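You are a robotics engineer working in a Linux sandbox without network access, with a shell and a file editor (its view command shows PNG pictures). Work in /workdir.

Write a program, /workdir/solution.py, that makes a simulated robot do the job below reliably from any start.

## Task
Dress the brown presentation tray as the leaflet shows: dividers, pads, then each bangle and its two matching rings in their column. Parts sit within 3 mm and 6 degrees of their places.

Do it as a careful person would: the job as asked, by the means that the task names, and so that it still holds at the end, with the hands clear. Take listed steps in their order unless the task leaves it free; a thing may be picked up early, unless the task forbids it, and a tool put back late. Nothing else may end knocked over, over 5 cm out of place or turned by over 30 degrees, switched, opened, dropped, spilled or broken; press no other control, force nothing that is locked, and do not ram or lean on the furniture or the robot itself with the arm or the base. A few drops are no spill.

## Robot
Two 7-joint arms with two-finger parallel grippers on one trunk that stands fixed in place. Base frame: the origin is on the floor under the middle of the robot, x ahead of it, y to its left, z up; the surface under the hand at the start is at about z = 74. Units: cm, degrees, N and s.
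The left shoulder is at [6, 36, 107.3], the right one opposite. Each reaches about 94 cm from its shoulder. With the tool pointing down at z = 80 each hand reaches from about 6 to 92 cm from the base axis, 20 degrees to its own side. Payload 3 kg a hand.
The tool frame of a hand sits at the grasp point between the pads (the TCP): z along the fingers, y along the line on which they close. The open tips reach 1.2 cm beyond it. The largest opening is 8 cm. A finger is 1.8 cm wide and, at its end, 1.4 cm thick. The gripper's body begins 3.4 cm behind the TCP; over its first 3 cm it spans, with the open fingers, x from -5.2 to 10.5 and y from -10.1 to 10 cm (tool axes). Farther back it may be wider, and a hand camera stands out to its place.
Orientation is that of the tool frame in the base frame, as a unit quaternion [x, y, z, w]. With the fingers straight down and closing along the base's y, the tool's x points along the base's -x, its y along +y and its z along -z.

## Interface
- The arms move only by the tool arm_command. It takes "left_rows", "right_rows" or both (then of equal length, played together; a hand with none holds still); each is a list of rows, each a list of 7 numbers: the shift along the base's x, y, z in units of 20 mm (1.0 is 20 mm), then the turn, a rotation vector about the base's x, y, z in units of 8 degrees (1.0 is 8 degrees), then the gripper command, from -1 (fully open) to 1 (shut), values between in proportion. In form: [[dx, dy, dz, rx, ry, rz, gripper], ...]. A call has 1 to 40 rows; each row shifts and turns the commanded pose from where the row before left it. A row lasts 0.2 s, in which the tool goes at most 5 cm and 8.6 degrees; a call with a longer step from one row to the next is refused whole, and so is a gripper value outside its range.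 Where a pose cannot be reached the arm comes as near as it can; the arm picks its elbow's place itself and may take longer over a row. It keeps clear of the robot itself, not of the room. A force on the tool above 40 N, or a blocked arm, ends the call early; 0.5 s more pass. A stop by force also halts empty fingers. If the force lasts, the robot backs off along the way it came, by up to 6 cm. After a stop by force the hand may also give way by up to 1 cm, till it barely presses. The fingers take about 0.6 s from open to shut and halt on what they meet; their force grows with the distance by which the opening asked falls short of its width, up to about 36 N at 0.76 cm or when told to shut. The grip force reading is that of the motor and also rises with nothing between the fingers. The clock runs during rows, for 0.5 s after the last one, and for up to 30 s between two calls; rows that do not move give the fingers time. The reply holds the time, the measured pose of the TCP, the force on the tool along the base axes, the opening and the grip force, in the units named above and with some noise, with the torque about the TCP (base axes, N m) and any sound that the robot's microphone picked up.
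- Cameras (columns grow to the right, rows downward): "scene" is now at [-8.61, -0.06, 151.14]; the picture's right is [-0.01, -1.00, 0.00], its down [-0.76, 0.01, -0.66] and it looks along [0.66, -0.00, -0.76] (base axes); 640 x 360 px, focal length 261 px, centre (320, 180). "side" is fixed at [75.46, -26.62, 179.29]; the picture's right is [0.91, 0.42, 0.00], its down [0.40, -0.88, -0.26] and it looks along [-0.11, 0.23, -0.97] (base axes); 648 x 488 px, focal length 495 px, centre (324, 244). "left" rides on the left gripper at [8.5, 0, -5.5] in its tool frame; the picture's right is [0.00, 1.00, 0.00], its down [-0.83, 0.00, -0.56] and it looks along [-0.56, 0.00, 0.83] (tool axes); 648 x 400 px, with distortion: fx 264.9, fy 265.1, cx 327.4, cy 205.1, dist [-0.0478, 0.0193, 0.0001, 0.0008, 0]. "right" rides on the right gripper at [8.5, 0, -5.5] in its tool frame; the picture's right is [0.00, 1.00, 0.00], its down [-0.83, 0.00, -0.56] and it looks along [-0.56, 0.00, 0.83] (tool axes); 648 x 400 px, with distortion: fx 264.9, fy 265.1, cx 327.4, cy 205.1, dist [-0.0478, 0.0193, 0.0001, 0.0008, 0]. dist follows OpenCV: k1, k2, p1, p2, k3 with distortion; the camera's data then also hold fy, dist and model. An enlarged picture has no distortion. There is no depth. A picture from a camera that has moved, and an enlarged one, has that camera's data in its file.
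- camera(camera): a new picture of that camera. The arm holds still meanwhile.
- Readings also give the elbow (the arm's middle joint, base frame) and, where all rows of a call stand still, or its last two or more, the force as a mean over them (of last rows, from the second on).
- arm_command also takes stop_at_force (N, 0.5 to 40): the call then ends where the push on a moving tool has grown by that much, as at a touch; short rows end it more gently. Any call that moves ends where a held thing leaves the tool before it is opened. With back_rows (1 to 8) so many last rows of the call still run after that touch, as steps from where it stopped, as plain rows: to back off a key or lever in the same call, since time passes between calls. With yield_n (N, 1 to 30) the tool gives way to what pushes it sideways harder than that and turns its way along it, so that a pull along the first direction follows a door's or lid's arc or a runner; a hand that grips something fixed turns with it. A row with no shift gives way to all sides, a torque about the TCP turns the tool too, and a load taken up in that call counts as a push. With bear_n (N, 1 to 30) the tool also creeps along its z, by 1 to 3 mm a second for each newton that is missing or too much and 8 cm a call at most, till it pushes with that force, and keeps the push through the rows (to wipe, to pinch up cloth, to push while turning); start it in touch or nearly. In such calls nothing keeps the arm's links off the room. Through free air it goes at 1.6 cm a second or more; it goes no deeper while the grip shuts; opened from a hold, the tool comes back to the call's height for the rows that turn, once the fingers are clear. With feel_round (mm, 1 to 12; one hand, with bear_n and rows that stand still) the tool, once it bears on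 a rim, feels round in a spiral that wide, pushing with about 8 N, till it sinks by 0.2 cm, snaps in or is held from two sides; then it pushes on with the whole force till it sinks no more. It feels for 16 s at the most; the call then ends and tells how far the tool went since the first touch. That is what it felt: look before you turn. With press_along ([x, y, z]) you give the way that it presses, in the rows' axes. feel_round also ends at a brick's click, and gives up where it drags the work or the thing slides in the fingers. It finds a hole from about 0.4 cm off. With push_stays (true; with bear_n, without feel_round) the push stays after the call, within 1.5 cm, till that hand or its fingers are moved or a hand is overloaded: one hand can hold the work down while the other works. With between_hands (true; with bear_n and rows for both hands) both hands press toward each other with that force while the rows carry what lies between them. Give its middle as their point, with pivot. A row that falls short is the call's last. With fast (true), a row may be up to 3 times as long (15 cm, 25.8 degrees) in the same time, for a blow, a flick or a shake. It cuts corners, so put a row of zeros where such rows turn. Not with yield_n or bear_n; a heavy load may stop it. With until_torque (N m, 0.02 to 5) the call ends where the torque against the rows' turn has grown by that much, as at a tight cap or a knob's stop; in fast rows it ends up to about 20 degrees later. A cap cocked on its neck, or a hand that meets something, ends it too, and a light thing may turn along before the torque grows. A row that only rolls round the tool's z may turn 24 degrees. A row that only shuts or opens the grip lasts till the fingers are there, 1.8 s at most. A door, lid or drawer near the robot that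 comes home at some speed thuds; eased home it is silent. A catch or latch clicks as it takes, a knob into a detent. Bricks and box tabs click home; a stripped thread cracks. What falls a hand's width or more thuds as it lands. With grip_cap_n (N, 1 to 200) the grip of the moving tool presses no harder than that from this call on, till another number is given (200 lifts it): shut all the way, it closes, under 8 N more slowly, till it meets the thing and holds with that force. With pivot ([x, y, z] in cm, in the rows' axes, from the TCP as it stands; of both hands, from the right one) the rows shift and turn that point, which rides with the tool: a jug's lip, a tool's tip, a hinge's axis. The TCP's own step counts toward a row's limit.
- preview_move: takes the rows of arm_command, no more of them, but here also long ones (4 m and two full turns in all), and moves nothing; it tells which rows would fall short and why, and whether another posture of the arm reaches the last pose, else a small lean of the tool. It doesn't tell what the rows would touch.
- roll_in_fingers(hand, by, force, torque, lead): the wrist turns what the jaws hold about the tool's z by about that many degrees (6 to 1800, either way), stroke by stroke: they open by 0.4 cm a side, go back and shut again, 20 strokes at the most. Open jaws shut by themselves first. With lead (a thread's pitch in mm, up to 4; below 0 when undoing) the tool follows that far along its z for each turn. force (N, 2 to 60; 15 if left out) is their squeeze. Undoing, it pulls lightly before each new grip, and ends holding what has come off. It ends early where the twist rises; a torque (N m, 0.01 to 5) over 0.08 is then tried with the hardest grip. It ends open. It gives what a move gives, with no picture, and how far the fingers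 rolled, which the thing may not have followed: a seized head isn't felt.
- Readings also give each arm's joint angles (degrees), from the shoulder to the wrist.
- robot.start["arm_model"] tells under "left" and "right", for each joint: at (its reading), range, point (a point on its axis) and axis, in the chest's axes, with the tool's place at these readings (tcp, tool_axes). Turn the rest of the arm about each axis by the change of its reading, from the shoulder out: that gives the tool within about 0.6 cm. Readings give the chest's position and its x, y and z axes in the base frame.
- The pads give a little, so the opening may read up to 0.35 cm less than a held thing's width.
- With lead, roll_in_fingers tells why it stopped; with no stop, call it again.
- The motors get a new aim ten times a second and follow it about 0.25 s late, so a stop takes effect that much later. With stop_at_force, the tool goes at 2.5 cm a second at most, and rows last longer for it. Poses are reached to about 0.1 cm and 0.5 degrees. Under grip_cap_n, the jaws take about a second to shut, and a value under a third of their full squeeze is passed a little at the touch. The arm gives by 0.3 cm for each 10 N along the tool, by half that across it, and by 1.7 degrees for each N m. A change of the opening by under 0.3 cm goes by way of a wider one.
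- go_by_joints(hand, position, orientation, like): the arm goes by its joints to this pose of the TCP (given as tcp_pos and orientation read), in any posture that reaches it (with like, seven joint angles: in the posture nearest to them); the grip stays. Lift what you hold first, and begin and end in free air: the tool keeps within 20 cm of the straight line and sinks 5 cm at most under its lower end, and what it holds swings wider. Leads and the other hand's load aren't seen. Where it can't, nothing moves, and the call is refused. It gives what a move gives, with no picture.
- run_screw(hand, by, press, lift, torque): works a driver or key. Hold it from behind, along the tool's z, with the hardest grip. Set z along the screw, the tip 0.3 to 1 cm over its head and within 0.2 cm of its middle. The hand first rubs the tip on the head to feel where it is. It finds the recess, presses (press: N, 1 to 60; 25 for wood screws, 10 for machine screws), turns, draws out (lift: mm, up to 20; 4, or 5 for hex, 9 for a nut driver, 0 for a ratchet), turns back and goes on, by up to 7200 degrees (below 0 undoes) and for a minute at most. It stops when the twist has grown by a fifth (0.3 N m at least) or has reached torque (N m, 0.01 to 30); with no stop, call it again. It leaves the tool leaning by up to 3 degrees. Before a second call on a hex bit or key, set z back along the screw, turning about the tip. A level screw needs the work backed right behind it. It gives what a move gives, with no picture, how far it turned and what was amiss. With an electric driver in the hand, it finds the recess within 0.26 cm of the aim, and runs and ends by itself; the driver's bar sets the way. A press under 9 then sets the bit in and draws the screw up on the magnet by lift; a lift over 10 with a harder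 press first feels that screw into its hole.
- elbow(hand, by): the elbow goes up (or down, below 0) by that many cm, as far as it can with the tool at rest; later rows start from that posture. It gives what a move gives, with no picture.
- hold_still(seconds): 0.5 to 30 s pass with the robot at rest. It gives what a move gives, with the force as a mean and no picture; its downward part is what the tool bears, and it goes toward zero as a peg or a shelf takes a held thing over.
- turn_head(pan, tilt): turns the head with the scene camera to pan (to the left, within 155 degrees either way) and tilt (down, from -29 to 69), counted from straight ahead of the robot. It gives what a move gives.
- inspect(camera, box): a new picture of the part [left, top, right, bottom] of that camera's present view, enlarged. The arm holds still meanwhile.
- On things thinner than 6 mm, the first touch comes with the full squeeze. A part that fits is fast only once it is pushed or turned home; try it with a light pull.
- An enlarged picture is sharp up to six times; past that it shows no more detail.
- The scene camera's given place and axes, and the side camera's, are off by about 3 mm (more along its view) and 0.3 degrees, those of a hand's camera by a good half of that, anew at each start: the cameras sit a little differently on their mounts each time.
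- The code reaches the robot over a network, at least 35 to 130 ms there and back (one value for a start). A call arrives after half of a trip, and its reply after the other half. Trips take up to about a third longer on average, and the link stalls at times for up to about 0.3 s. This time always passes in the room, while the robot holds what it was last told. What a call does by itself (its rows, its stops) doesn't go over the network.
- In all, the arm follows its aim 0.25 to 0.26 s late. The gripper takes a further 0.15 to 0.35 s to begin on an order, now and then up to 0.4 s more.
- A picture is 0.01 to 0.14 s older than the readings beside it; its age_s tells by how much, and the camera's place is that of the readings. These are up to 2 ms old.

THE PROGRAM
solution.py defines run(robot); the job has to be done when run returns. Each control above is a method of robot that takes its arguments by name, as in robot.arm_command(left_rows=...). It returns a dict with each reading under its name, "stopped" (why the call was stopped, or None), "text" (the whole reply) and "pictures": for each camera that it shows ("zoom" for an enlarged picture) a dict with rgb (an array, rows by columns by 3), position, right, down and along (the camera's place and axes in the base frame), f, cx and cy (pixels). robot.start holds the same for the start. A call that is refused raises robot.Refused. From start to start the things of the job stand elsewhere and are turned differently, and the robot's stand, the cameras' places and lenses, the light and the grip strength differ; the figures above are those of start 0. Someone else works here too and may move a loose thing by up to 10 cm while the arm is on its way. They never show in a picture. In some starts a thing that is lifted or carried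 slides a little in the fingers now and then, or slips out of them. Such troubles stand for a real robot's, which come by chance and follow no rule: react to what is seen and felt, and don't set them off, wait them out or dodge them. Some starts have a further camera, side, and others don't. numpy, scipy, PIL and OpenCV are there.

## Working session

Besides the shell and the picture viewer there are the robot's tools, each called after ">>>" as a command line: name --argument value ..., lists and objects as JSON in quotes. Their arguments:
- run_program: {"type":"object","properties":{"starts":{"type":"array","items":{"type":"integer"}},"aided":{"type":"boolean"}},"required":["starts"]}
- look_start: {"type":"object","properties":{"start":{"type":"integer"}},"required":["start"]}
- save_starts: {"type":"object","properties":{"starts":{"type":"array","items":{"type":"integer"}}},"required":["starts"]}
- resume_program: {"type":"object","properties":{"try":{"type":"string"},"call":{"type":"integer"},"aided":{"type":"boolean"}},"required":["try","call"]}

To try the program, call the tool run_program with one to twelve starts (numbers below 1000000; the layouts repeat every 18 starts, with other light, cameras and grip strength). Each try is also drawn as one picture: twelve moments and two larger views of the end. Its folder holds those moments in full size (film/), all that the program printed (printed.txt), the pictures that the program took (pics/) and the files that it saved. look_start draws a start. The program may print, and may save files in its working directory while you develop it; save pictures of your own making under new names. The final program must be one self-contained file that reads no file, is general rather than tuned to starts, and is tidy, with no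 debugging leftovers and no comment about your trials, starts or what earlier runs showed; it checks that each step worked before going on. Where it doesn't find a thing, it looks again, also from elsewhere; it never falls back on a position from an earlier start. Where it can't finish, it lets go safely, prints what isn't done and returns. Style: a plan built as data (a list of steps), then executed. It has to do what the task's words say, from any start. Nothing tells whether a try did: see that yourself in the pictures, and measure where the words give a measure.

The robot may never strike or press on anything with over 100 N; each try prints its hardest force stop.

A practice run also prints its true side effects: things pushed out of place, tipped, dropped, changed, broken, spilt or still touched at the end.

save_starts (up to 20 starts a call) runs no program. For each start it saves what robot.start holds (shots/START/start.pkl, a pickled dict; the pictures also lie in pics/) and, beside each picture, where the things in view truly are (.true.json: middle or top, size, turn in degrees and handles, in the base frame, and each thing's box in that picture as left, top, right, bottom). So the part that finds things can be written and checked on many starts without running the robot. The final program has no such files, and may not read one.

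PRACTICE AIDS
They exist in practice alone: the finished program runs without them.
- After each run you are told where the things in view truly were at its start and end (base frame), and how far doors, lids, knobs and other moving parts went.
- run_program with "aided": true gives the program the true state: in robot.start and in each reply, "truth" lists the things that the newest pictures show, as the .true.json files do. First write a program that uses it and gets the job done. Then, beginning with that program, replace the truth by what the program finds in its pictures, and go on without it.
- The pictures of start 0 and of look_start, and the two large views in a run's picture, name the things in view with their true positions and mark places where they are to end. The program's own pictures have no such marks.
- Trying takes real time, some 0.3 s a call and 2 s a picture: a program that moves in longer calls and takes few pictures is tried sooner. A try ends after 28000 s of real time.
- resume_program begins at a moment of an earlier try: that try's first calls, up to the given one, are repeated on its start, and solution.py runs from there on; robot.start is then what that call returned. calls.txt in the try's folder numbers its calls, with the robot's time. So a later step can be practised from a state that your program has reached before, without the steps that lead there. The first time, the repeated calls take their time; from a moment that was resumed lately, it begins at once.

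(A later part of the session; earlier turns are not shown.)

>>> run_program --starts '[160,161,162,163,164,165,166,167]' --aided true

```text
start 160: the program ran to its end; ended at 297 s after 180 calls; force stops 0; side effects: none; picture: runs/024_start160/film.png
truly, at the start (base frame, cm): long divider middle [71.9, -22.5, 76.5], turned -90.0 degrees; short divider middle [65.5, -22.5, 76.5], turned -90.0 degrees; short divider middle [68.7, -22.5, 76.5], turned -90.0 degrees; bangle pad middle [45.9, 6.4, 76.5], turned 133.0 degrees; red resin bangle middle [43.1, 17.9, 74.8], turned 22.0 degrees; ring pad middle [51.6, 36.4, 77.0], turned -2.0 degrees; yellow resin ring middle [55.5, -18.5, 76.4], turned -90.0 degrees; yellow resin ring middle [50.5, -13.5, 76.4], turned -90.0 degrees; bangle pad middle [56.7, 24.4, 76.6], turned -86.0 degrees; green resin bangle middle [70.7, 45.6, 75.8], turned -111.0 degrees; ring pad middle [60.0, 33.1, 77.0], turned -90.0 degrees; red resin ring middle [50.5, -23.5, 76.4], turned -90.0 degrees; red resin ring middle [55.5, -13.5, 76.4], turned -90.0 degrees; bangle pad middle [60.0, 42.5, 76.6], turned -90.0 degrees; yellow resin bangle middle [71.5, 33.9, 75.8], turned 33.0 degrees; ring pad middle [40.6, 36.1, 76.0], turned -38.0 degrees
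truly, at the end (base frame, cm): long divider middle [70.6, -19.1, 77.3], turned -90.0 degrees; short divider middle [65.4, -22.5, 76.5], turned -90.0 degrees; short divider middle [68.6, -22.4, 76.5], turned -90.0 degrees; bangle pad middle [45.8, 6.4, 76.5], turned 133.0 degrees; red resin bangle middle [43.1, 17.9, 74.8], turned 22.0 degrees; ring pad middle [51.6, 36.4, 77.0], turned -2.0 degrees; yellow resin ring middle [55.4, -18.5, 76.4], turned -90.0 degrees; yellow resin ring middle [50.4, -13.5, 76.4], turned -90.0 degrees; bangle pad middle [56.7, 24.4, 76.6], turned -86.0 degrees; green resin bangle middle [70.7, 45.6, 75.8], turned -111.0 degrees; ring pad middle [60.0, 33.1, 77.0], turned -90.0 degrees; red resin ring middle [50.4, -23.5, 76.4], turned -90.0 degrees; red resin ring middle [55.4, -13.5, 76.4], turned -90.0 degrees; bangle pad middle [60.0, 42.5, 76.6], turned -90.0 degrees; yellow resin bangle middle [71.5, 33.9, 75.8], turned 33.0 degrees; ring pad middle [40.6, 36.1, 76.0], turned -38.0 degrees

start 161: the program ran to its end; ended at 286 s after 150 calls; force stops 0; side effects: none; picture: runs/024_start161/film.png
truly, at the start (base frame, cm): long divider middle [81.9, -22.5, 76.5], turned -90.0 degrees; short divider middle [75.5, -22.5, 76.5], turned -90.0 degrees; short divider middle [78.7, -22.5, 76.5], turned -90.0 degrees; bangle pad middle [57.0, 27.6, 76.6], turned 5.0 degrees; red resin bangle middle [80.6, 23.6, 75.8], turned -50.0 degrees; ring pad middle [58.0, 44.7, 77.0], turned 42.0 degrees; yellow resin ring middle [65.5, -18.5, 76.4], turned -90.0 degrees; yellow resin ring middle [60.5, -13.5, 76.4], turned -90.0 degrees; bangle pad middle [68.5, 29.8, 76.6], turned -69.0 degrees; green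 resin bangle middle [85.7, 42.8, 75.5], turned -110.0 degrees; ring pad middle [53.9, 13.7, 76.7], turned -38.0 degrees; red resin ring middle [60.5, -23.5, 76.4], turned -90.0 degrees; red resin ring middle [65.5, -13.5, 76.4], turned -90.0 degrees; bangle pad middle [69.2, 45.0, 76.6], turned -104.0 degrees; yellow resin bangle middle [79.3, 33.5, 75.8], turned -90.0 degrees; ring pad middle [57.9, -5.2, 77.0], turned -136.0 degrees
truly, at the end (base frame, cm): long divider middle [72.5, 4.8, 76.7], turned -90.0 degrees; short divider middle [72.5, 8.6, 76.7], turned -180.0 degrees; short divider middle [72.5, 1.1, 76.7], turned -180.0 degrees; bangle pad middle [57.0, 27.6, 76.6], turned 5.0 degrees; red resin bangle middle [80.6, 23.6, 75.8], turned -50.0 degrees; ring pad middle [58.0, 44.7, 77.0], turned 42.0 degrees; yellow resin ring middle [65.4, -18.5, 76.4], turned -90.0 degrees; yellow resin ring middle [60.4, -13.5, 76.4], turned -90.0 degrees; bangle pad middle [68.5, 29.8, 76.6], turned -69.0 degrees; green resin bangle middle [85.7, 42.8, 75.5], turned -110.0 degrees; ring pad middle [53.9, 13.7, 76.7], turned -38.0 degrees; red resin ring middle [60.4, -23.5, 76.4], turned -90.0 degrees; red resin ring middle [65.4, -13.5, 76.4], turned -90.0 degrees; bangle pad middle [69.2, 45.0, 76.6], turned -104.0 degrees; yellow resin bangle middle [79.3, 33.5, 75.8], turned -90.0 degrees; ring pad middle [57.9, -5.2, 77.0], turned -136.0 degrees

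start 162: the program ran to its end; ended at 325 s after 155 calls; force stops 0; side effects: none; picture: runs/024_start162/film.png
truly, at the start (base frame, cm): long divider middle [76.9, -27.5, 76.5], turned -90.0 degrees; short divider middle [70.5, -27.5, 76.5], turned -90.0 degrees; short divider middle [73.7, -27.5, 76.5], turned -90.0 degrees; bangle pad middle [46.3, 19.7, 75.6], turned -151.0 degrees; red resin bangle middle [51.2, 6.0, 75.7], turned 93.0 degrees; ring pad middle [54.1, 39.3, 77.0], turned -95.0 degrees; yellow resin ring middle [60.5, -23.5, 76.4], turned -90.0 degrees; yellow resin ring middle [55.5, -18.5, 76.4], turned -90.0 degrees; bangle pad middle [65.0, 18.7, 76.6], turned -90.0 degrees; green resin bangle middle [84.0, 27.2, 74.8], turned -154.0 degrees; ring pad middle [74.3, 38.7, 77.0], turned 79.0 degrees; red resin ring middle [55.5, -28.5, 76.4], turned -90.0 degrees; red resin ring middle [60.5, -18.5, 76.4], turned -90.0 degrees; bangle pad middle [65.0, 37.5, 76.6], turned -90.0 degrees; yellow resin bangle middle [74.0, 17.9, 75.8], turned 69.0 degrees; ring pad middle [56.0, 18.7, 77.0], turned -90.0 degrees
truly, at the end (base frame, cm): long divider middle [67.8, -0.1, 76.7], turned -90.0 degrees; short divider middle [67.8, 3.7, 76.7], turned 180.0 degrees; short divider middle [67.8, -3.8, 76.7], turned 179.0 degrees; bangle pad middle [46.3, 19.7, 75.6], turned -151.0 degrees; red resin bangle middle [51.1, 6.0, 75.7], turned 93.0 degrees; ring pad middle [54.1, 39.3, 77.0], turned -95.0 degrees; yellow resin ring middle [60.5, -23.5, 76.4], turned -90.0 degrees; yellow resin ring middle [55.5, -18.5, 76.4], turned -90.0 degrees; bangle pad middle [65.0, 18.7, 76.6], turned -90.0 degrees; green resin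 bangle middle [84.0, 27.2, 74.8], turned -154.0 degrees; ring pad middle [74.3, 38.7, 77.0], turned 79.0 degrees; red resin ring middle [55.5, -28.5, 76.4], turned -90.0 degrees; red resin ring middle [60.5, -18.5, 76.4], turned -90.0 degrees; bangle pad middle [65.0, 37.5, 76.6], turned -90.0 degrees; yellow resin bangle middle [74.0, 17.9, 75.8], turned 69.0 degrees; ring pad middle [56.0, 18.7, 77.0], turned -90.0 degrees

start 163: the program ran to its end; ended at 346 s after 172 calls; force stops 0; side effects: none; picture: runs/024_start163/film.png
truly, at the start (base frame, cm): long divider middle [86.9, -22.5, 76.5], turned -90.0 degrees; short divider middle [80.5, -22.5, 76.5], turned -90.0 degrees; short divider middle [83.7, -22.5, 76.5], turned -90.0 degrees; bangle pad middle [55.9, 21.4, 75.6], turned -121.0 degrees; red resin bangle middle [86.4, 26.3, 75.8], turned -57.0 degrees; ring pad middle [55.8, 35.3, 76.0], turned 104.0 degrees; yellow resin ring middle [70.5, -18.5, 76.4], turned -90.0 degrees; yellow resin ring middle [65.5, -13.5, 76.4], turned -90.0 degrees; bangle pad middle [62.9, 8.3, 76.6], turned 45.0 degrees; green resin bangle middle [84.3, 42.5, 75.8], turned -90.0 degrees; ring pad middle [75.0, 33.1, 77.0], turned -90.0 degrees; red resin ring middle [65.5, -23.5, 76.4], turned -90.0 degrees; red resin ring middle [70.5, -13.5, 76.4], turned -90.0 degrees; bangle pad middle [75.0, 42.5, 76.6], turned -90.0 degrees; yellow resin bangle middle [92.6, 39.5, 75.3], turned 91.0 degrees; ring pad middle [66.0, 23.7, 77.0], turned -90.0 degrees
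truly, at the end (base frame, cm): long divider middle [77.4, 5.2, 76.7], turned -89.0 degrees; short divider middle [77.3, 8.9, 76.7], turned 1.0 degrees; short divider middle [77.5, 1.4, 76.7], turned -179.0 degrees; bangle pad middle [55.9, 21.4, 75.6], turned -121.0 degrees; red resin bangle middle [86.4, 26.3, 75.8], turned -57.0 degrees; ring pad middle [55.8, 35.3, 76.0], turned 104.0 degrees; yellow resin ring middle [70.6, -18.5, 76.4], turned -90.0 degrees; yellow resin ring middle [65.6, -13.5, 76.4], turned -90.0 degrees; bangle pad middle [63.0, 8.3, 76.6], turned 45.0 degrees; green resin bangle middle [84.3, 42.5, 75.8], turned -90.0 degrees; ring pad middle [75.0, 33.1, 77.0], turned -90.0 degrees; red resin ring middle [65.6, -23.5, 76.4], turned -90.0 degrees; red resin ring middle [70.6, -13.5, 76.4], turned -90.0 degrees; bangle pad middle [75.0, 42.5, 76.6], turned -90.0 degrees; yellow resin bangle middle [92.6, 39.5, 75.3], turned 91.0 degrees; ring pad middle [66.0, 23.7, 77.0], turned -90.0 degrees

start 164: the program ran to its end; ended at 308 s after 151 calls; force stops 0; side effects: none; picture: runs/024_start164/film.png
truly, at the start (base frame, cm): long divider middle [71.9, -22.5, 76.5], turned -90.0 degrees; short divider middle [65.5, -22.5, 76.5], turned -90.0 degrees; short divider middle [68.7, -22.5, 76.5], turned -90.0 degrees; bangle pad middle [41.1, 41.1, 75.6], turned -165.0 degrees; red resin bangle middle [63.9, 22.2, 75.8], turned -2.0 degrees; ring pad middle [56.5, 44.4, 77.0], turned -169.0 degrees; yellow resin ring middle [55.5, -18.5, 76.4], turned -90.0 degrees; yellow resin ring middle [50.5, -13.5, 76.4], turned -90.0 degrees; bangle pad middle [79.4, 37.0, 75.6], turned 108.0 degrees; green resin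 bangle middle [67.1, 44.6, 75.8], turned 38.0 degrees; ring pad middle [60.0, 33.1, 77.0], turned -90.0 degrees; red resin ring middle [50.5, -23.5, 76.4], turned -90.0 degrees; red resin ring middle [55.5, -13.5, 76.4], turned -90.0 degrees; bangle pad middle [42.2, 26.1, 75.6], turned 176.0 degrees; yellow resin bangle middle [69.3, 33.5, 75.8], turned -90.0 degrees; ring pad middle [42.4, 10.1, 76.5], turned -108.0 degrees
truly, at the end (base frame, cm): long divider middle [62.5, 5.1, 76.7], turned -90.0 degrees; short divider middle [62.5, 8.8, 76.7], turned 180.0 degrees; short divider middle [62.4, 1.4, 76.7], turned 180.0 degrees; bangle pad middle [41.1, 41.1, 75.6], turned -165.0 degrees; red resin bangle middle [63.9, 22.2, 75.8], turned -2.0 degrees; ring pad middle [56.5, 44.4, 77.0], turned -169.0 degrees; yellow resin ring middle [55.4, -18.5, 76.4], turned -90.0 degrees; yellow resin ring middle [50.4, -13.5, 76.4], turned -90.0 degrees; bangle pad middle [79.4, 37.0, 75.6], turned 108.0 degrees; green resin bangle middle [67.1, 44.6, 75.8], turned 38.0 degrees; ring pad middle [60.0, 33.1, 77.0], turned -90.0 degrees; red resin ring middle [50.4, -23.5, 76.4], turned -90.0 degrees; red resin ring middle [55.4, -13.5, 76.4], turned -90.0 degrees; bangle pad middle [42.2, 26.1, 75.6], turned 176.0 degrees; yellow resin bangle middle [69.3, 33.5, 75.8], turned -90.0 degrees; ring pad middle [42.4, 10.1, 76.5], turned -108.0 degrees

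start 165: the program ran to its end; ended at 450 s after 185 calls; force stops 0; side effects: none; picture: runs/024_start165/film.png
truly, at the start (base frame, cm): long divider middle [76.9, -27.5, 76.5], turned -90.0 degrees; short divider middle [70.5, -27.5, 76.5], turned -90.0 degrees; short divider middle [73.7, -27.5, 76.5], turned -90.0 degrees; bangle pad middle [53.6, 37.2, 76.6], turned -170.0 degrees; red resin bangle middle [52.7, 14.8, 75.8], turned 28.0 degrees; ring pad middle [46.5, 26.0, 76.0], turned 156.0 degrees; yellow resin ring middle [60.5, -23.5, 76.4], turned -90.0 degrees; yellow resin ring middle [55.5, -18.5, 76.4], turned -90.0 degrees; bangle pad middle [65.0, 18.7, 76.6], turned -90.0 degrees; green resin bangle middle [76.6, 20.5, 75.8], turned -123.0 degrees; ring pad middle [65.0, 28.1, 77.0], turned -90.0 degrees; red resin ring middle [55.5, -28.5, 76.4], turned -90.0 degrees; red resin ring middle [60.5, -18.5, 76.4], turned -90.0 degrees; bangle pad middle [65.0, 37.5, 76.6], turned -90.0 degrees; yellow resin bangle middle [84.4, 35.1, 74.8], turned -7.0 degrees; ring pad middle [47.3, -6.9, 76.5], turned -169.0 degrees
truly, at the end (base frame, cm): long divider middle [67.3, 0.4, 76.7], turned -97.0 degrees; short divider middle [67.8, 4.2, 76.7], turned 173.0 degrees; short divider middle [66.9, -3.3, 76.7], turned 173.0 degrees; bangle pad middle [53.6, 37.2, 76.6], turned -170.0 degrees; red resin bangle middle [52.8, 14.8, 75.8], turned 28.0 degrees; ring pad middle [46.5, 26.0, 76.0], turned 156.0 degrees; yellow resin ring middle [60.6, -23.5, 76.4], turned -90.0 degrees; yellow resin ring middle [55.6, -18.5, 76.4], turned -90.0 degrees; bangle pad middle [65.1, 18.7, 76.6], turned -90.0 degrees; green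 resin bangle middle [76.7, 20.5, 75.8], turned -123.0 degrees; ring pad middle [65.0, 28.1, 77.0], turned -90.0 degrees; red resin ring middle [55.6, -28.5, 76.4], turned -90.0 degrees; red resin ring middle [60.6, -18.5, 76.4], turned -90.0 degrees; bangle pad middle [65.0, 37.5, 76.6], turned -90.0 degrees; yellow resin bangle middle [84.4, 35.1, 74.8], turned -7.0 degrees; ring pad middle [47.4, -6.9, 76.0], turned -172.0 degrees

start 166: the program ran to its end; ended at 338 s after 165 calls; force stops 0; side effects: none; picture: runs/024_start166/film.png
truly, at the start (base frame, cm): long divider middle [81.9, -32.5, 76.5], turned -90.0 degrees; short divider middle [75.5, -32.5, 76.5], turned -90.0 degrees; short divider middle [78.7, -32.5, 76.5], turned -90.0 degrees; bangle pad middle [57.7, 21.8, 76.6], turned 176.0 degrees; red resin bangle middle [78.9, 20.1, 75.8], turned 177.0 degrees; ring pad middle [58.1, 32.2, 77.0], turned -113.0 degrees; yellow resin ring middle [65.5, -28.5, 76.4], turned -90.0 degrees; yellow resin ring middle [60.5, -23.5, 76.4], turned -90.0 degrees; bangle pad middle [70.0, 13.7, 76.6], turned -90.0 degrees; green resin bangle middle [85.9, 34.8, 75.5], turned 121.0 degrees; ring pad middle [70.0, 23.1, 77.0], turned -90.0 degrees; red resin ring middle [60.5, -33.5, 76.4], turned -90.0 degrees; red resin ring middle [65.5, -23.5, 76.4], turned -90.0 degrees; bangle pad middle [70.0, 32.5, 76.6], turned -90.0 degrees; yellow resin bangle middle [88.9, 22.2, 74.8], turned -51.0 degrees; ring pad middle [54.0, 9.9, 76.6], turned 81.0 degrees
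truly, at the end (base frame, cm): long divider middle [72.5, -5.1, 76.7], turned -90.0 degrees; short divider middle [72.5, -1.4, 76.7], turned -180.0 degrees; short divider middle [72.5, -8.9, 76.7], turned 0.0 degrees; bangle pad middle [57.7, 21.8, 76.6], turned 176.0 degrees; red resin bangle middle [78.9, 20.1, 75.8], turned 177.0 degrees; ring pad middle [58.1, 32.2, 77.0], turned -113.0 degrees; yellow resin ring middle [65.4, -28.5, 76.4], turned -90.0 degrees; yellow resin ring middle [60.5, -23.5, 76.4], turned -90.0 degrees; bangle pad middle [70.0, 13.7, 76.6], turned -90.0 degrees; green resin bangle middle [85.9, 34.8, 75.5], turned 121.0 degrees; ring pad middle [70.0, 23.1, 77.0], turned -90.0 degrees; red resin ring middle [60.4, -33.5, 76.4], turned -90.0 degrees; red resin ring middle [65.5, -23.5, 76.4], turned -90.0 degrees; bangle pad middle [70.0, 32.5, 76.6], turned -90.0 degrees; yellow resin bangle middle [88.9, 22.2, 74.8], turned -51.0 degrees; ring pad middle [54.0, 9.9, 76.6], turned 81.0 degrees

start 167: the program ran to its end; ended at 368 s after 201 calls; force stops 0; side effects: none; picture: runs/024_start167/film.png
truly, at the start (base frame, cm): long divider middle [71.9, -22.5, 76.5], turned -90.0 degrees; short divider middle [65.5, -22.5, 76.5], turned -90.0 degrees; short divider middle [68.7, -22.5, 76.5], turned -90.0 degrees; bangle pad middle [79.5, 35.6, 75.6], turned 114.0 degrees; red resin bangle middle [69.3, 24.5, 75.8], turned -90.0 degrees; ring pad middle [47.8, 12.9, 77.0], turned -54.0 degrees; yellow resin ring middle [55.5, -18.5, 76.4], turned -90.0 degrees; yellow resin ring middle [50.5, -13.5, 76.4], turned -90.0 degrees; bangle pad middle [54.4, 24.5, 76.6], turned 95.0 degrees; green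 resin bangle middle [48.9, 43.2, 75.8], turned -97.0 degrees; ring pad middle [60.0, 33.1, 77.0], turned -90.0 degrees; red resin ring middle [50.5, -23.5, 76.4], turned -90.0 degrees; red resin ring middle [55.5, -13.5, 76.4], turned -90.0 degrees; bangle pad middle [60.0, 42.5, 76.6], turned -90.0 degrees; yellow resin bangle middle [77.2, 45.7, 75.3], turned -92.0 degrees; ring pad middle [41.8, 30.2, 76.0], turned 163.0 degrees
truly, at the end (base frame, cm): long divider middle [62.4, 5.1, 76.7], turned -90.0 degrees; short divider middle [66.6, -22.4, 76.2], turned -90.0 degrees; short divider middle [68.7, -22.5, 76.6], turned -90.0 degrees; bangle pad middle [79.5, 35.6, 75.6], turned 114.0 degrees; red resin bangle middle [69.3, 24.5, 75.8], turned -90.0 degrees; ring pad middle [47.8, 12.9, 77.0], turned -54.0 degrees; yellow resin ring middle [55.4, -18.5, 76.4], turned -90.0 degrees; yellow resin ring middle [50.5, -13.5, 76.4], turned -90.0 degrees; bangle pad middle [54.4, 24.5, 76.6], turned 95.0 degrees; green resin bangle middle [48.9, 43.2, 75.8], turned -97.0 degrees; ring pad middle [60.0, 33.1, 77.0], turned -90.0 degrees; red resin ring middle [50.4, -23.5, 76.4], turned -90.0 degrees; red resin ring middle [55.5, -13.5, 76.4], turned -90.0 degrees; bangle pad middle [60.0, 42.5, 76.6], turned -90.0 degrees; yellow resin bangle middle [77.2, 45.7, 75.3], turned -91.0 degrees; ring pad middle [41.8, 30.2, 76.0], turned 163.0 degrees
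```

```bash
cd /workdir; cat dev/lg.sh; for s in 160 167; do echo "== $s"; W=190 dev/lg.sh 024_start$s 'STEP|TROUBLE|FORCED|choose|sight|tri|near|handed|STOP|took|aside|survey|preview|feel ' | tail -n +2 | head -60; done
```

```text
#!/bin/bash
# lg.sh RUNDIR [grep pattern] ; env FROM, TO = call numbers
awk -v a=${FROM:-0} -v b=${TO:-99999} '/^\[[0-9]+ /{n=substr($1,2)+0; if(n>=a&&n<=b)print}' /workdir/runs/$1/log.txt | grep -E "${2:-.}" | sed 's/  */ /g; s/\[ /[/g; s/ \]/]/g; s/\([][ -]\)0\./\1./g' | cut -c1-${W:-200}
== 160
[40 47s] STEP long divider cpu 31
[41 47s] choose right cost .7/0.0 pick [71.98 -22.5 77.13] yaw 90.2 tilt .2 put [62.44 5.01 77.6] yaw 89.9 tilt .1 
[44 75s] sight [71.86 -22.55 75.28] yaw 90.0 tilt .4 q .68 est-true [-.05 -.05 .03]
[46 79s] near True [71.83 -22.55 75.31] yaw 90.0 tilt .3 [.76, .88] est-true [-.08 -.04 .06]
[48 84s] feel False off [-.07 -.04 .04] f [-.4 .4 .2]
[49 85s] took w .24 err [-.07 .03 .07] f [1.8 -.6 .5]
[51 88s] FORCED DROP row 3 [71.02 -20.26 84.67]
[54 92s] TROUBLE forced drop 
[54 92s] STEP long divider cpu 33
[64 106s] tri 3 [70.51 -19.17 76.07] yaw 90.2 tilt .4 -> [70.55 -19.17 76.08] yaw 90.1 tilt 1.1 q .80 est-true [-.08 -.07 .03]
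[64 106s] sight [70.55 -19.17 76.08] yaw 90.1 tilt 1.1 q .76 est-true [-.08 -.07 .03]
[65 106s] choose right cost 9.1/0.0 pick [70.51 -19.17 78.18] yaw 90.1 tilt 1.1 put [62.38 4.94 77.61] yaw 90.0 tilt .0 
[68 133s] sight [70.51 -19.17 76.07] yaw 90.1 tilt .5 q .82 est-true [-.1 -.07 .02]
[70 137s] near True [70.52 -19.17 76.07] yaw 90.1 tilt .8 [.82, .82] est-true [-.09 -.07 .02]
[71 137s] choose right cost 9.1/0.0 pick [70.49 -19.17 78.17] yaw 90.1 tilt .8 put [62.38 4.94 77.61] yaw 90.0 tilt .0 
[72 137s] near True [70.53 -19.17 76.07] yaw 90.1 tilt .9 [.82, .82] est-true [-.09 -.07 .02]
[74 143s] feel True off [.05 -.08 .89] f [.6 -.5 1.9]
[77 147s] TROUBLE the fingers met something on the way down 
[77 147s] STEP long divider cpu 62
[78 147s] choose right cost 13.2/0.0 pick [70.49 -19.17 78.17] yaw 90.1 tilt .9 put [62.38 4.94 77.61] yaw 90.0 tilt .0 
[81 152s] sight [70.53 -19.18 76.1] yaw 90.2 tilt .5 q .80 est-true [-.08 -.08 .05]
[83 156s] near True [70.51 -19.18 76.12] yaw 90.1 tilt .6 [.83, .89] est-true [-.1 -.08 .07]
[84 156s] choose right cost 12.5/0.0 pick [70.49 -19.18 78.22] yaw 90.1 tilt .6 put [62.38 4.94 77.61] yaw 90.0 tilt .0 
[85 156s] near True [70.51 -19.18 76.12] yaw 90.1 tilt .6 [.85, .89] est-true [-.1 -.08 .07]
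[87 162s] feel True off [-.06 -.08 .8] f [.5 .3 .4]
[90 166s] TROUBLE the fingers met something on the way down 
[90 166s] STEP long divider cpu 66
[91 166s] choose right cost 16.5/0.0 pick [70.49 -19.18 78.22] yaw 90.1 tilt .6 put [62.38 4.94 77.61] yaw 90.0 tilt .0 
[94 171s] sight [70.5 -19.16 76.1] yaw 90.2 tilt .6 q .80 est-true [-.11 -.07 .05]
[96 175s] near True [70.51 -19.16 76.09] yaw 90.1 tilt .5 [.83, .88] est-true [-.1 -.06 .04]
[97 175s] choose right cost 16.8/0.0 pick [70.49 -19.16 78.19] yaw 90.1 tilt .5 put [62.38 4.94 77.61] yaw 90.0 tilt .0 
[98 175s] near True [70.5 -19.16 76.09] yaw 90.1 tilt .2 [.85, .9] est-true [-.1 -.06 .04]
[100 181s] feel True off [.04 -.07 .85] f [.3 .2 .6]
[103 185s] TROUBLE the fingers met something on the way down 
[103 185s] STEP long divider cpu 71
[104 185s] choose right cost 20.7/0.0 pick [70.49 -19.16 78.19] yaw 90.1 tilt .2 put [62.38 4.94 77.61] yaw 90.0 tilt .0 
[107 190s] sight [70.52 -19.17 76.08] yaw 90.1 tilt .6 q .79 est-true [-.09 -.07 .03]
[109 194s] near True [70.51 -19.17 76.1] yaw 90.1 tilt .7 [.83, .88] est-true [-.1 -.07 .05]
[110 194s] choose right cost 20.8/0.0 pick [70.49 -19.17 78.2] yaw 90.1 tilt .7 put [62.38 4.94 77.61] yaw 90.0 tilt .0 
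[111 194s] near True [70.52 -19.17 76.09] yaw 90.1 tilt .7 [.85, .9] est-true [-.1 -.07 .04]
[113 200s] feel True off [-. -. .82] f [-.9 -1. 1.]
[116 204s] TROUBLE the fingers met something on the way down 
[116 204s] STEP long divider cpu 75
[117 204s] choose right cost 24.8/0.0 pick [70.49 -19.17 78.19] yaw 90.1 tilt .7 put [62.38 4.94 77.61] yaw 90.0 tilt .0 
[120 209s] sight [70.52 -19.14 76.09] yaw 90.1 tilt .6 q .79 est-true [-.09 -.04 .04]
[122 213s] near True [70.51 -19.13 76.09] yaw 90.1 tilt .4 [.82, .88] est-true [-.1 -.03 .04]
[123 213s] choose right cost 24.7/0.0 pick [70.5 -19.13 78.19] yaw 90.1 tilt .4 put [62.38 4.94 77.61] yaw 90.0 tilt .0 
[124 213s] near True [70.51 -19.13 76.09] yaw 90.1 tilt .4 [.84, .89] est-true [-.1 -.03 .04]
[126 219s] feel True off [. .08 .85] f [.3 .3 1.7]
[129 223s] TROUBLE the fingers met something on the way down 
[140 240s] STEP long divider cpu 80
[141 240s] choose right cost 28.9/0.0 pick [70.5 -19.13 78.19] yaw 90.1 tilt .4 put [62.38 4.97 77.63] yaw 89.9 tilt .1 
[144 244s] sight [70.52 -19.16 76.08] yaw 90.1 tilt .5 q .80 est-true [-.09 -.06 .03]
[146 248s] near True [70.51 -19.17 76.08] yaw 90.1 tilt .5 [.84, .89] est-true [-.1 -.07 .03]
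[147 248s] choose right cost 28.8/0.0 pick [70.49 -19.17 78.18] yaw 90.1 tilt .5 put [62.38 4.97 77.63] yaw 89.9 tilt .1 
[148 248s] near True [70.51 -19.17 76.08] yaw 90.1 tilt .5 [.86, .89] est-true [-.1 -.07 .03]
[150 254s] feel True off [. -.04 .86] f [.6 . -.1]
[153 258s] TROUBLE the fingers met something on the way down 
[153 258s] STEP long divider cpu 83
[154 258s] choose right cost 32.9/0.0 pick [70.5 -19.17 78.18] yaw 90.1 tilt .5 put [62.38 4.97 77.63] yaw 89.9 tilt .1 
== 167
[40 48s] STEP long divider cpu 33
[41 48s] choose right cost .7/0.0 pick [72.05 -22.44 77.12] yaw 90.2 tilt .1 put [62.49 5.06 77.62] yaw 90.2 tilt .1 
[44 77s] sight [71.87 -22.48 75.24] yaw 90.3 tilt .2 q .70 est-true [-.03 .02 -.01]
[46 81s] near True [71.86 -22.48 75.26] yaw 90.2 tilt .3 [.76, .84] est-true [-.05 .02 .01]
[48 86s] feel False off [-.05 -.12 .02] f [.5 .1 -.1]
[49 87s] took w .24 err [-.13 .03 .04] f [1.3 -1. .1]
[54 96s] feel True off [-.09 .06 .44] f [.1 .9 1.1]
[62 106s] STEP left short divider cpu 35
[63 106s] choose right cost 1.1/0.0 pick [65.88 -24.52 77.14] yaw 89.8 tilt .6 put [60.34 8.78 77.54] yaw .3 tilt .1 
[66 109s] sight [65.45 -22.48 75.26] yaw 90.3 tilt .5 q .77 est-true [-.06 .02 .01]
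[68 113s] near True [65.39 -22.48 75.3] yaw 90.2 tilt .1 [.78, .87] est-true [-.1 .02 .05]
[70 118s] feel False off [.07 -.03 .02] f [-.2 .1 -.1]
[71 119s] took w .25 err [-.04 -.07 .02] f [-.4 .5 .1]
[73 122s] FORCED DROP row 4 [65.43 -24.49 88.57]
[76 126s] TROUBLE forced drop 
[76 126s] STEP left short divider cpu 36
[85 160s] tri 3 [65.24 -22.39 76.22] yaw 90.2 tilt 87.8 -> [65.29 -22.42 76.14] yaw 90.7 tilt 88.0 q .70 est-true [-.06 -.01 -.01] TILT 90 z 76.2
[85 160s] sight [65.29 -22.42 76.14] yaw 90.7 tilt 88.0 q .75 est-true [-.06 -.01 -.01] TILT 90 z 76.2
[86 160s] choose right cost 10.5/2.0 pick [66.55 -28.89 77.41] yaw 90.5 tilt 2.0 put [55.2 -3.89 101.97] yaw 138.0 tilt 25.0 FLAT
[89 188s] sight [65.24 -22.4 76.2] yaw 90.3 tilt 87.7 q .71 est-true [-.11 .01 .05] TILT 90 z 76.2
[91 192s] near True [65.3 -22.41 76.13] yaw 90.6 tilt 88.1 [.71, .75] est-true [-.05 -. -.03] TILT 90 z 76.2
[92 192s] choose right cost 10.4/2.0 pick [66.55 -28.88 77.41] yaw 90.5 tilt 2.0 put [55.2 -3.89 101.97] yaw 138.0 tilt 25.0 FLAT
[93 192s] near True [65.3 -22.41 76.14] yaw 90.6 tilt 88.4 [.72, .76] est-true [-.05 -.01 -.03] TILT 90 z 76.2
[95 197s] feel True off [.04 -.01 2.06] f [. . .8]
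[98 201s] TROUBLE the fingers met something on the way down 
[98 201s] STEP left short divider cpu 88
[100 205s] choose left cost 13.1/2.0 pick [66.46 -15.93 77.44] yaw -89.6 tilt 1.6 put [55.2 3.87 101.97] yaw -138.0 tilt 25.0 FLAT
[103 210s] sight [65.28 -22.35 76.33] yaw 90.0 tilt 87.3 q .69 est-true [-.07 .05 .19] TILT 90 z 76.2
[105 215s] near True [65.4 -22.35 76.41] yaw 90.0 tilt 88.7 [.72, .78] est-true [.05 .06 .18] TILT 90 z 76.2
[106 215s] choose left cost 11.6/2.8 pick [66.66 -15.69 77.59] yaw -89.7 tilt 8.3 put [55.33 3.99 101.96] yaw -139.8 tilt 26.2 FLAT
[108 218s] near True [65.4 -22.35 76.39] yaw 90.0 tilt 89.4 [.77, .88] est-true [.05 .05 .17] TILT 90 z 76.2
[110 221s] feel True off [.1 .03 2.06] f [-.9 -.3 -.4]
[113 225s] TROUBLE the fingers met something on the way down 
[113 225s] STEP left short divider cpu 92
[116 232s] choose right cost 13.1/2.0 pick [66.69 -28.82 77.65] yaw 90.2 tilt .7 put [55.2 -3.89 101.97] yaw 138.0 tilt 25.0 FLAT
[119 235s] sight [65.24 -22.42 76.2] yaw 90.7 tilt 87.6 q .72 est-true [-.11 -.01 .05] TILT 90 z 76.2
[121 239s] near True [65.27 -22.42 76.16] yaw 90.5 tilt 87.9 [.72, .76] est-true [-.08 -.01 .01] TILT 90 z 76.2
[122 239s] choose right cost 14.7/2.0 pick [66.53 -28.89 77.46] yaw 90.5 tilt 2.1 put [55.2 -3.89 101.97] yaw 138.0 tilt 25.0 FLAT
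[123 239s] near True [65.27 -22.42 76.17] yaw 90.5 tilt 88.4 [.73, .76] est-true [-.08 -.01 .] TILT 90 z 76.2
[125 244s] feel True off [.19 .1 2.03] f [. .1 .4]
[128 248s] TROUBLE the fingers met something on the way down 
[128 248s] STEP left short divider cpu 95
[129 248s] choose right cost 11.2/2.0 pick [66.5 -24.91 77.45] yaw 90.5 tilt 1.6 put [41.25 -3.61 75.42] yaw 90.4 tilt .0 RELAY FLAT
[133 254s] sight [65.24 -22.42 76.19] yaw 90.4 tilt 87.7 q .73 est-true [-.12 -.01 .04] TILT 90 z 76.2
[135 258s] near True [65.28 -22.42 76.13] yaw 90.5 tilt 87.8 [.7, .72] est-true [-.07 -.01 -.02] TILT 90 z 76.2
[136 258s] choose right cost 11.3/2.0 pick [66.5 -24.92 77.43] yaw 90.5 tilt 2.2 put [41.25 -3.61 75.42] yaw 90.4 tilt .0 RELAY FLAT
[137 258s] near True [65.28 -22.43 76.13] yaw 90.5 tilt 88.1 [.71, .74] est-true [-.07 -.02 -.03] TILT 90 z 76.2
[139 263s] feel True off [.11 .06 2.04] f [-.4 -.2 .4]
[142 267s] TROUBLE the fingers met something on the way down 
[142 267s] STEP left short divider cpu 99
[143 267s] choose right cost 11.5/2.0 pick [66.49 -22.42 77.42] yaw 90.5 tilt 1.9 put [41.23 -1.11 75.42] yaw 90.4 tilt .0 RELAY FLAT
[146 272s] sight [65.24 -22.42 76.2] yaw 90.4 tilt 87.9 q .72 est-true [-.11 -.01 .05] TILT 90 z 76.2
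[148 276s] near True [65.28 -22.45 76.16] yaw 90.6 tilt 88.2 [.74, .85] est-true [-.07 -.04 -.] TILT 90 z 76.2
[150 282s] choose left cost 17.1/2.0 pick [66.44 -15.97 77.46] yaw -89.5 tilt 1.8 put [55.2 3.87 101.97] yaw -138.0 tilt 25.0 FLAT
[152 287s] near True [65.28 -22.46 76.24] yaw 90.1 tilt 89.4 [.58, .81] est-true [-.07 -.05 .05] TILT 90 z 76.2
[154 290s] feel True off [.1 .08 2.07] f [-.4 -.2 .8]
[157 294s] TROUBLE the fingers met something on the way down 
[157 294s] STEP right short divider cpu 103
[159 301s] choose right cost 18.2/2.0 pick [66.57 -28.92 77.55] yaw 90.5 tilt .7 put [55.2 -3.89 101.97] yaw 138.0 tilt 25.0 FLAT
[162 304s] sight [65.24 -22.39 76.19] yaw 90.3 tilt 87.8 q .72 est-true [-.11 .02 .04] TILT 90 z 76.2
```

```bash
cd /workdir && for s in 161 162 163 164 165 166; do echo "== $s"; W=150 dev/lg.sh 024_start$s 'TROUBLE|FORCED|handed|STOP|aside|preview|AGAIN' | head -30; done
```

```text
== 161
[72 123s] FORCED DROP row 5 [75.09 -22.22 88.51]
[75 128s] TROUBLE forced drop 
[117 217s] FORCED DROP row 6 [77.14 -19.89 88.48]
[120 222s] TROUBLE forced drop 
== 162
[51 95s] FORCED DROP row 6 [73.79 -18.29 84.63]
[54 100s] TROUBLE forced drop 
[121 249s] FORCED DROP row 3 [73.7 -29.46 86.36]
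[124 253s] TROUBLE forced drop 
== 163
[75 125s] FORCED DROP row 5 [80.24 -22.3 88.56]
[78 129s] TROUBLE forced drop 
[100 188s] aside [56.59 -7.11 74.02] yaw 90.0 tilt .1
[103 192s] TROUBLE the right arm fell short 
[138 269s] FORCED DROP row 7 [81.55 -17.53 88.56]
[141 273s] TROUBLE forced drop 
== 164
[73 125s] FORCED DROP row 9 [63.63 -12.56 88.51]
[76 129s] TROUBLE forced drop 
[117 238s] FORCED DROP row 3 [68.59 -24.43 86.36]
[120 242s] TROUBLE forced drop 
== 165
[51 97s] FORCED DROP row 8 [72.27 -13.83 84.58]
[54 101s] TROUBLE forced drop 
[105 237s] AGAIN moved True [67.38 .43 75.45] yaw -3.2 tilt .0 [.85]
[130 318s] AGAIN moved False [67.28 .64 75.46] yaw -6.2 tilt .0 [.83]
[148 349s] FORCED DROP row 7 [71.57 -22.9 88.55]
[151 354s] TROUBLE forced drop 
== 166
[51 92s] FORCED DROP row 8 [77.17 -18.73 84.52]
[54 96s] TROUBLE forced drop 
[116 216s] FORCED DROP row 8 [75.64 -25.16 88.5]
[119 220s] TROUBLE forced drop 
[147 301s] handed [49.96 -.06 100.38] yaw 137.1 tilt 63.2 [.92, .66] est-true [.13 .06 -.06] TILT 64 z 101.0
```

```bash
cd /workdir && for d in runs/01[3-8]_* runs/023_*; do r=$(basename $d); grep -q FORCED $d/log.txt && continue; awk -v r=$r '/STEP/{step=$4" "$5" "$6} /took/{t=$1" "$2} /STOP.*(leav|left|slip|out of)/{print r, step, "took", t, "->", $1, $2, substr($0,index($0,"STOP"),60)} /TROUBLE it slipped/{print r, step, "took", t, "->", $1,$2, "slipped"}' $d/log.txt; done | cut -c1-170
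```

```text
013_start1 red bangle cpu took [221 418s] -> [222 420s] STOP stopped in row 7 (left hand): the held thing left the t
013_start3 left bangle pad took [103 228s] -> [104 232s] STOP stopped in row 11 (left hand): the held thing left the 
013_start3 right bangle pad took [150 313s] -> [151 315s] STOP stopped in row 7 (left hand): the held thing left the t
013_start3 middle ring pad took [195 390s] -> [196 392s] STOP stopped in row 7 (right hand): the held thing left the 
013_start4 right bangle pad took [153 321s] -> [154 323s] STOP stopped in row 8 (right hand): the held thing left the 
013_start4 yellow bangle cpu took [252 504s] -> [264 534s] STOP stopped in row 12 (left hand): the arm was blocked (for
013_start4 yellow bangle cpu took [252 504s] -> [265 544s] STOP stopped in row 2 (left hand): the arm was blocked (fore
013_start4 yellow bangle cpu took [252 504s] -> [266 554s] STOP stopped in row 2 (left hand): the arm was blocked (fore
013_start4 yellow bangle cpu took [252 504s] -> [267 564s] STOP stopped in row 3 (left hand): the arm was blocked; the 
014_start8 long divider cpu took [49 92s] -> [50 96s] STOP stopped in row 17 (right hand): the held thing left the
018_start100 left bangle pad took [117 200s] -> [122 212s] STOP stopped in row 1 (left hand): the force on the tool pas
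018_start102 middle bangle pad took [131 228s] -> [132 231s] STOP stopped in row 9 (left hand): the held thing left the t
018_start102 right bangle pad took [162 280s] -> [164 284s] STOP stopped in row 10 (left hand): the held thing left the 
018_start102 right bangle pad took [162 280s] -> [167 288s] slipped
018_start102 right ring pad took [242 420s] -> [243 424s] STOP stopped in row 16 (left hand): the held thing left the 
018_start103 left green ring took [356 575s] -> [357 578s] STOP stopped in row 11 (right hand): the held thing left the
018_start105 red bangle cpu took [214 395s] -> [215 398s] STOP stopped in row 13 (left hand): the held thing left the 
023_start142 right bangle pad took [146 264s] -> [147 266s] STOP stopped in row 7 (left hand): the held thing left the t
023_start142 left ring pad took [177 313s] -> [178 316s] STOP stopped in row 10 (left hand): the held thing left the 
023_start143 yellow bangle cpu took [232 408s] -> [233 412s] STOP stopped in row 12 (left hand): the held thing left the 
023_start144 left short divider took [73 141s] -> [74 143s] STOP stopped in row 7 (right hand): the held thing left the 
023_start145 right bangle pad took [162 312s] -> [163 314s] STOP stopped in row 8 (right hand): the held thing left the 
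023_start146 yellow bangle cpu took [233 429s] -> [234 431s] STOP stopped in row 8 (left hand): the held thing left the t
023_start148 green bangle cpu took [271 485s] -> [278 505s] STOP stopped in row 14 (left hand): the arm was blocked (for
023_start148 right yellow ring took [367 642s] -> [368 645s] STOP stopped in row 12 (right hand): the held thing left the
```

```bash
cd /workdir && W=170 FROM=85 TO=104 dev/lg.sh 024_start163; echo; W=170 FROM=51 TO=150 dev/lg.sh 024_start165 'STEP|TROUBLE|held|pressed|feel:|AGAIN|in_place|sight|choose' | head -40
```

```text
[87 142s] tray True [77.58 4.88 75.48] yaw .0 tilt .0 [.33, .82] .54
[87 142s] tri 3 [80.25 -20.42 76.05] yaw 90.1 tilt .3 -> [80.25 -20.43 76.06] yaw 90.1 tilt 1.0 q .79 est-true [-.07 -.03 .01]
[87 142s] sight [80.25 -20.43 76.06] yaw 90.1 tilt 1.0 q .75 est-true [-.07 -.03 .01]
[88 142s] choose right cost 5.8/3.2 pick [80.22 -22.21 78.1] yaw 89.8 tilt 32.1 put [79.37 8.63 77.52] yaw -180.0 tilt 32.0 
[91 167s] sight [80.26 -20.45 76.02] yaw 90.2 tilt .6 q .81 est-true [-.06 -.05 -.03]
[93 172s] near True [80.2 -20.45 76.06] yaw 90.2 tilt .2 [.81, .95] est-true [-.09 -.05 .01]
[95 176s] feel False off [-. -.01 .08] f [. -.3 .]
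[96 177s] took w .26 err [-.05 -.01 .04] f [.4 -.2 -.1]
[100 188s] feel True off [-.01 .01 1.25] f [.3 -.4 -.1]
[100 188s] aside [56.59 -7.11 74.02] yaw 90.0 tilt .1
[103 192s] TROUBLE the right arm fell short 
[103 192s] PRINT left short divider: the right arm fell short
[103 192s] STEP left short divider cpu 64

[54 101s] TROUBLE forced drop 
[54 101s] STEP long divider cpu 36
[63 115s] sight [72.42 -13.77 77.03] yaw 90.3 tilt 6.6 q .74 est-true [.11 -.01 -.03] TILT 7 z 78.3
[64 115s] choose right cost .7/0.0 pick [72.4 -14.01 79.12] yaw 90.3 tilt 6.6 put [67.65 -.06 77.53] yaw 90.0 tilt .1 
[67 141s] sight [72.4 -13.78 77.07] yaw 90.3 tilt 6.6 q .78 est-true [.08 -.02 .01] TILT 7 z 78.3
[75 155s] held [-.01 -.1 .01 -.26 -.13 -.08] w .26 [.19, .22] est-true [.09 -.04 -.04]
[77 160s] pressed True off [.08 .06 .02] [-.16 -.09 -.]
[84 169s] in_place long divider True [.03 -.04 -.03 .01 -.06 -.02] q .79 
[84 169s] STEP left short divider cpu 66
[85 169s] choose right cost 1.0/0.0 pick [70.85 -29.64 77.07] yaw 89.7 tilt .4 put [65.67 3.74 77.56] yaw -.0 tilt .1 
[88 172s] sight [70.66 -27.58 75.28] yaw 90.0 tilt .6 q .80 est-true [.14 -.08 .03]
[96 187s] held [-.06 -.07 .05 -.02 -.4 -.04] w .24 [.19, .28] est-true [.07 -.13 .01]
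[99 197s] feel: ['first touch: [-.07, .0, -.64]'] True
[100 215s] feel: ['first touch: [.07, .09, -.01]'] False
[101 231s] feel: ['irst touch: [-.09, .42, -.01]'] False
[101 231s] pressed False off [.03 .65 1.04] [.12 -3.82 -1.94]
[105 237s] AGAIN moved True [67.38 .43 75.45] yaw -3.2 tilt .0 [.85]
[108 244s] held [.09 -.01 .11 -.12 -2.47 -.04] w .24 [.24, .3] est-true [.1 -.07 -.01]
[111 254s] feel: ['first touch: [-.02, .0, -.49]'] True
[112 271s] feel: ['irst touch: [.06, -.06, -.03]'] False
[113 288s] feel: [' first touch: [-.15, .34, .0]'] False
[113 288s] pressed False off [.07 .26 1.08] [.19 -2.17 .25]
[117 294s] held [.09 -.03 .11 -.07 -2.72 -.06] w .24 [.14, .3] est-true [.14 -.06 .04] TILT 6 z 87.7
[120 305s] feel: ['rst touch: [-.14, -.13, -1.79]'] True
[120 305s] pressed True off [-.1 -.04 .01] [.32 .06 -.32]
[127 313s] in_place left short divider True [.03 .01 -.01 .02 -.05 -.05] q .85 
[127 313s] STEP right short divider cpu 72
[130 318s] AGAIN moved False [67.28 .64 75.46] yaw -6.2 tilt .0 [.83]
[138 331s] choose right cost 1.0/0.0 pick [73.83 -29.55 77.21] yaw 89.9 tilt .6 put [64.77 -2.89 77.58] yaw -6.5 tilt .1 
[141 335s] sight [73.84 -27.58 75.26] yaw 90.0 tilt .6 q .83 est-true [.13 -.08 .01]
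```

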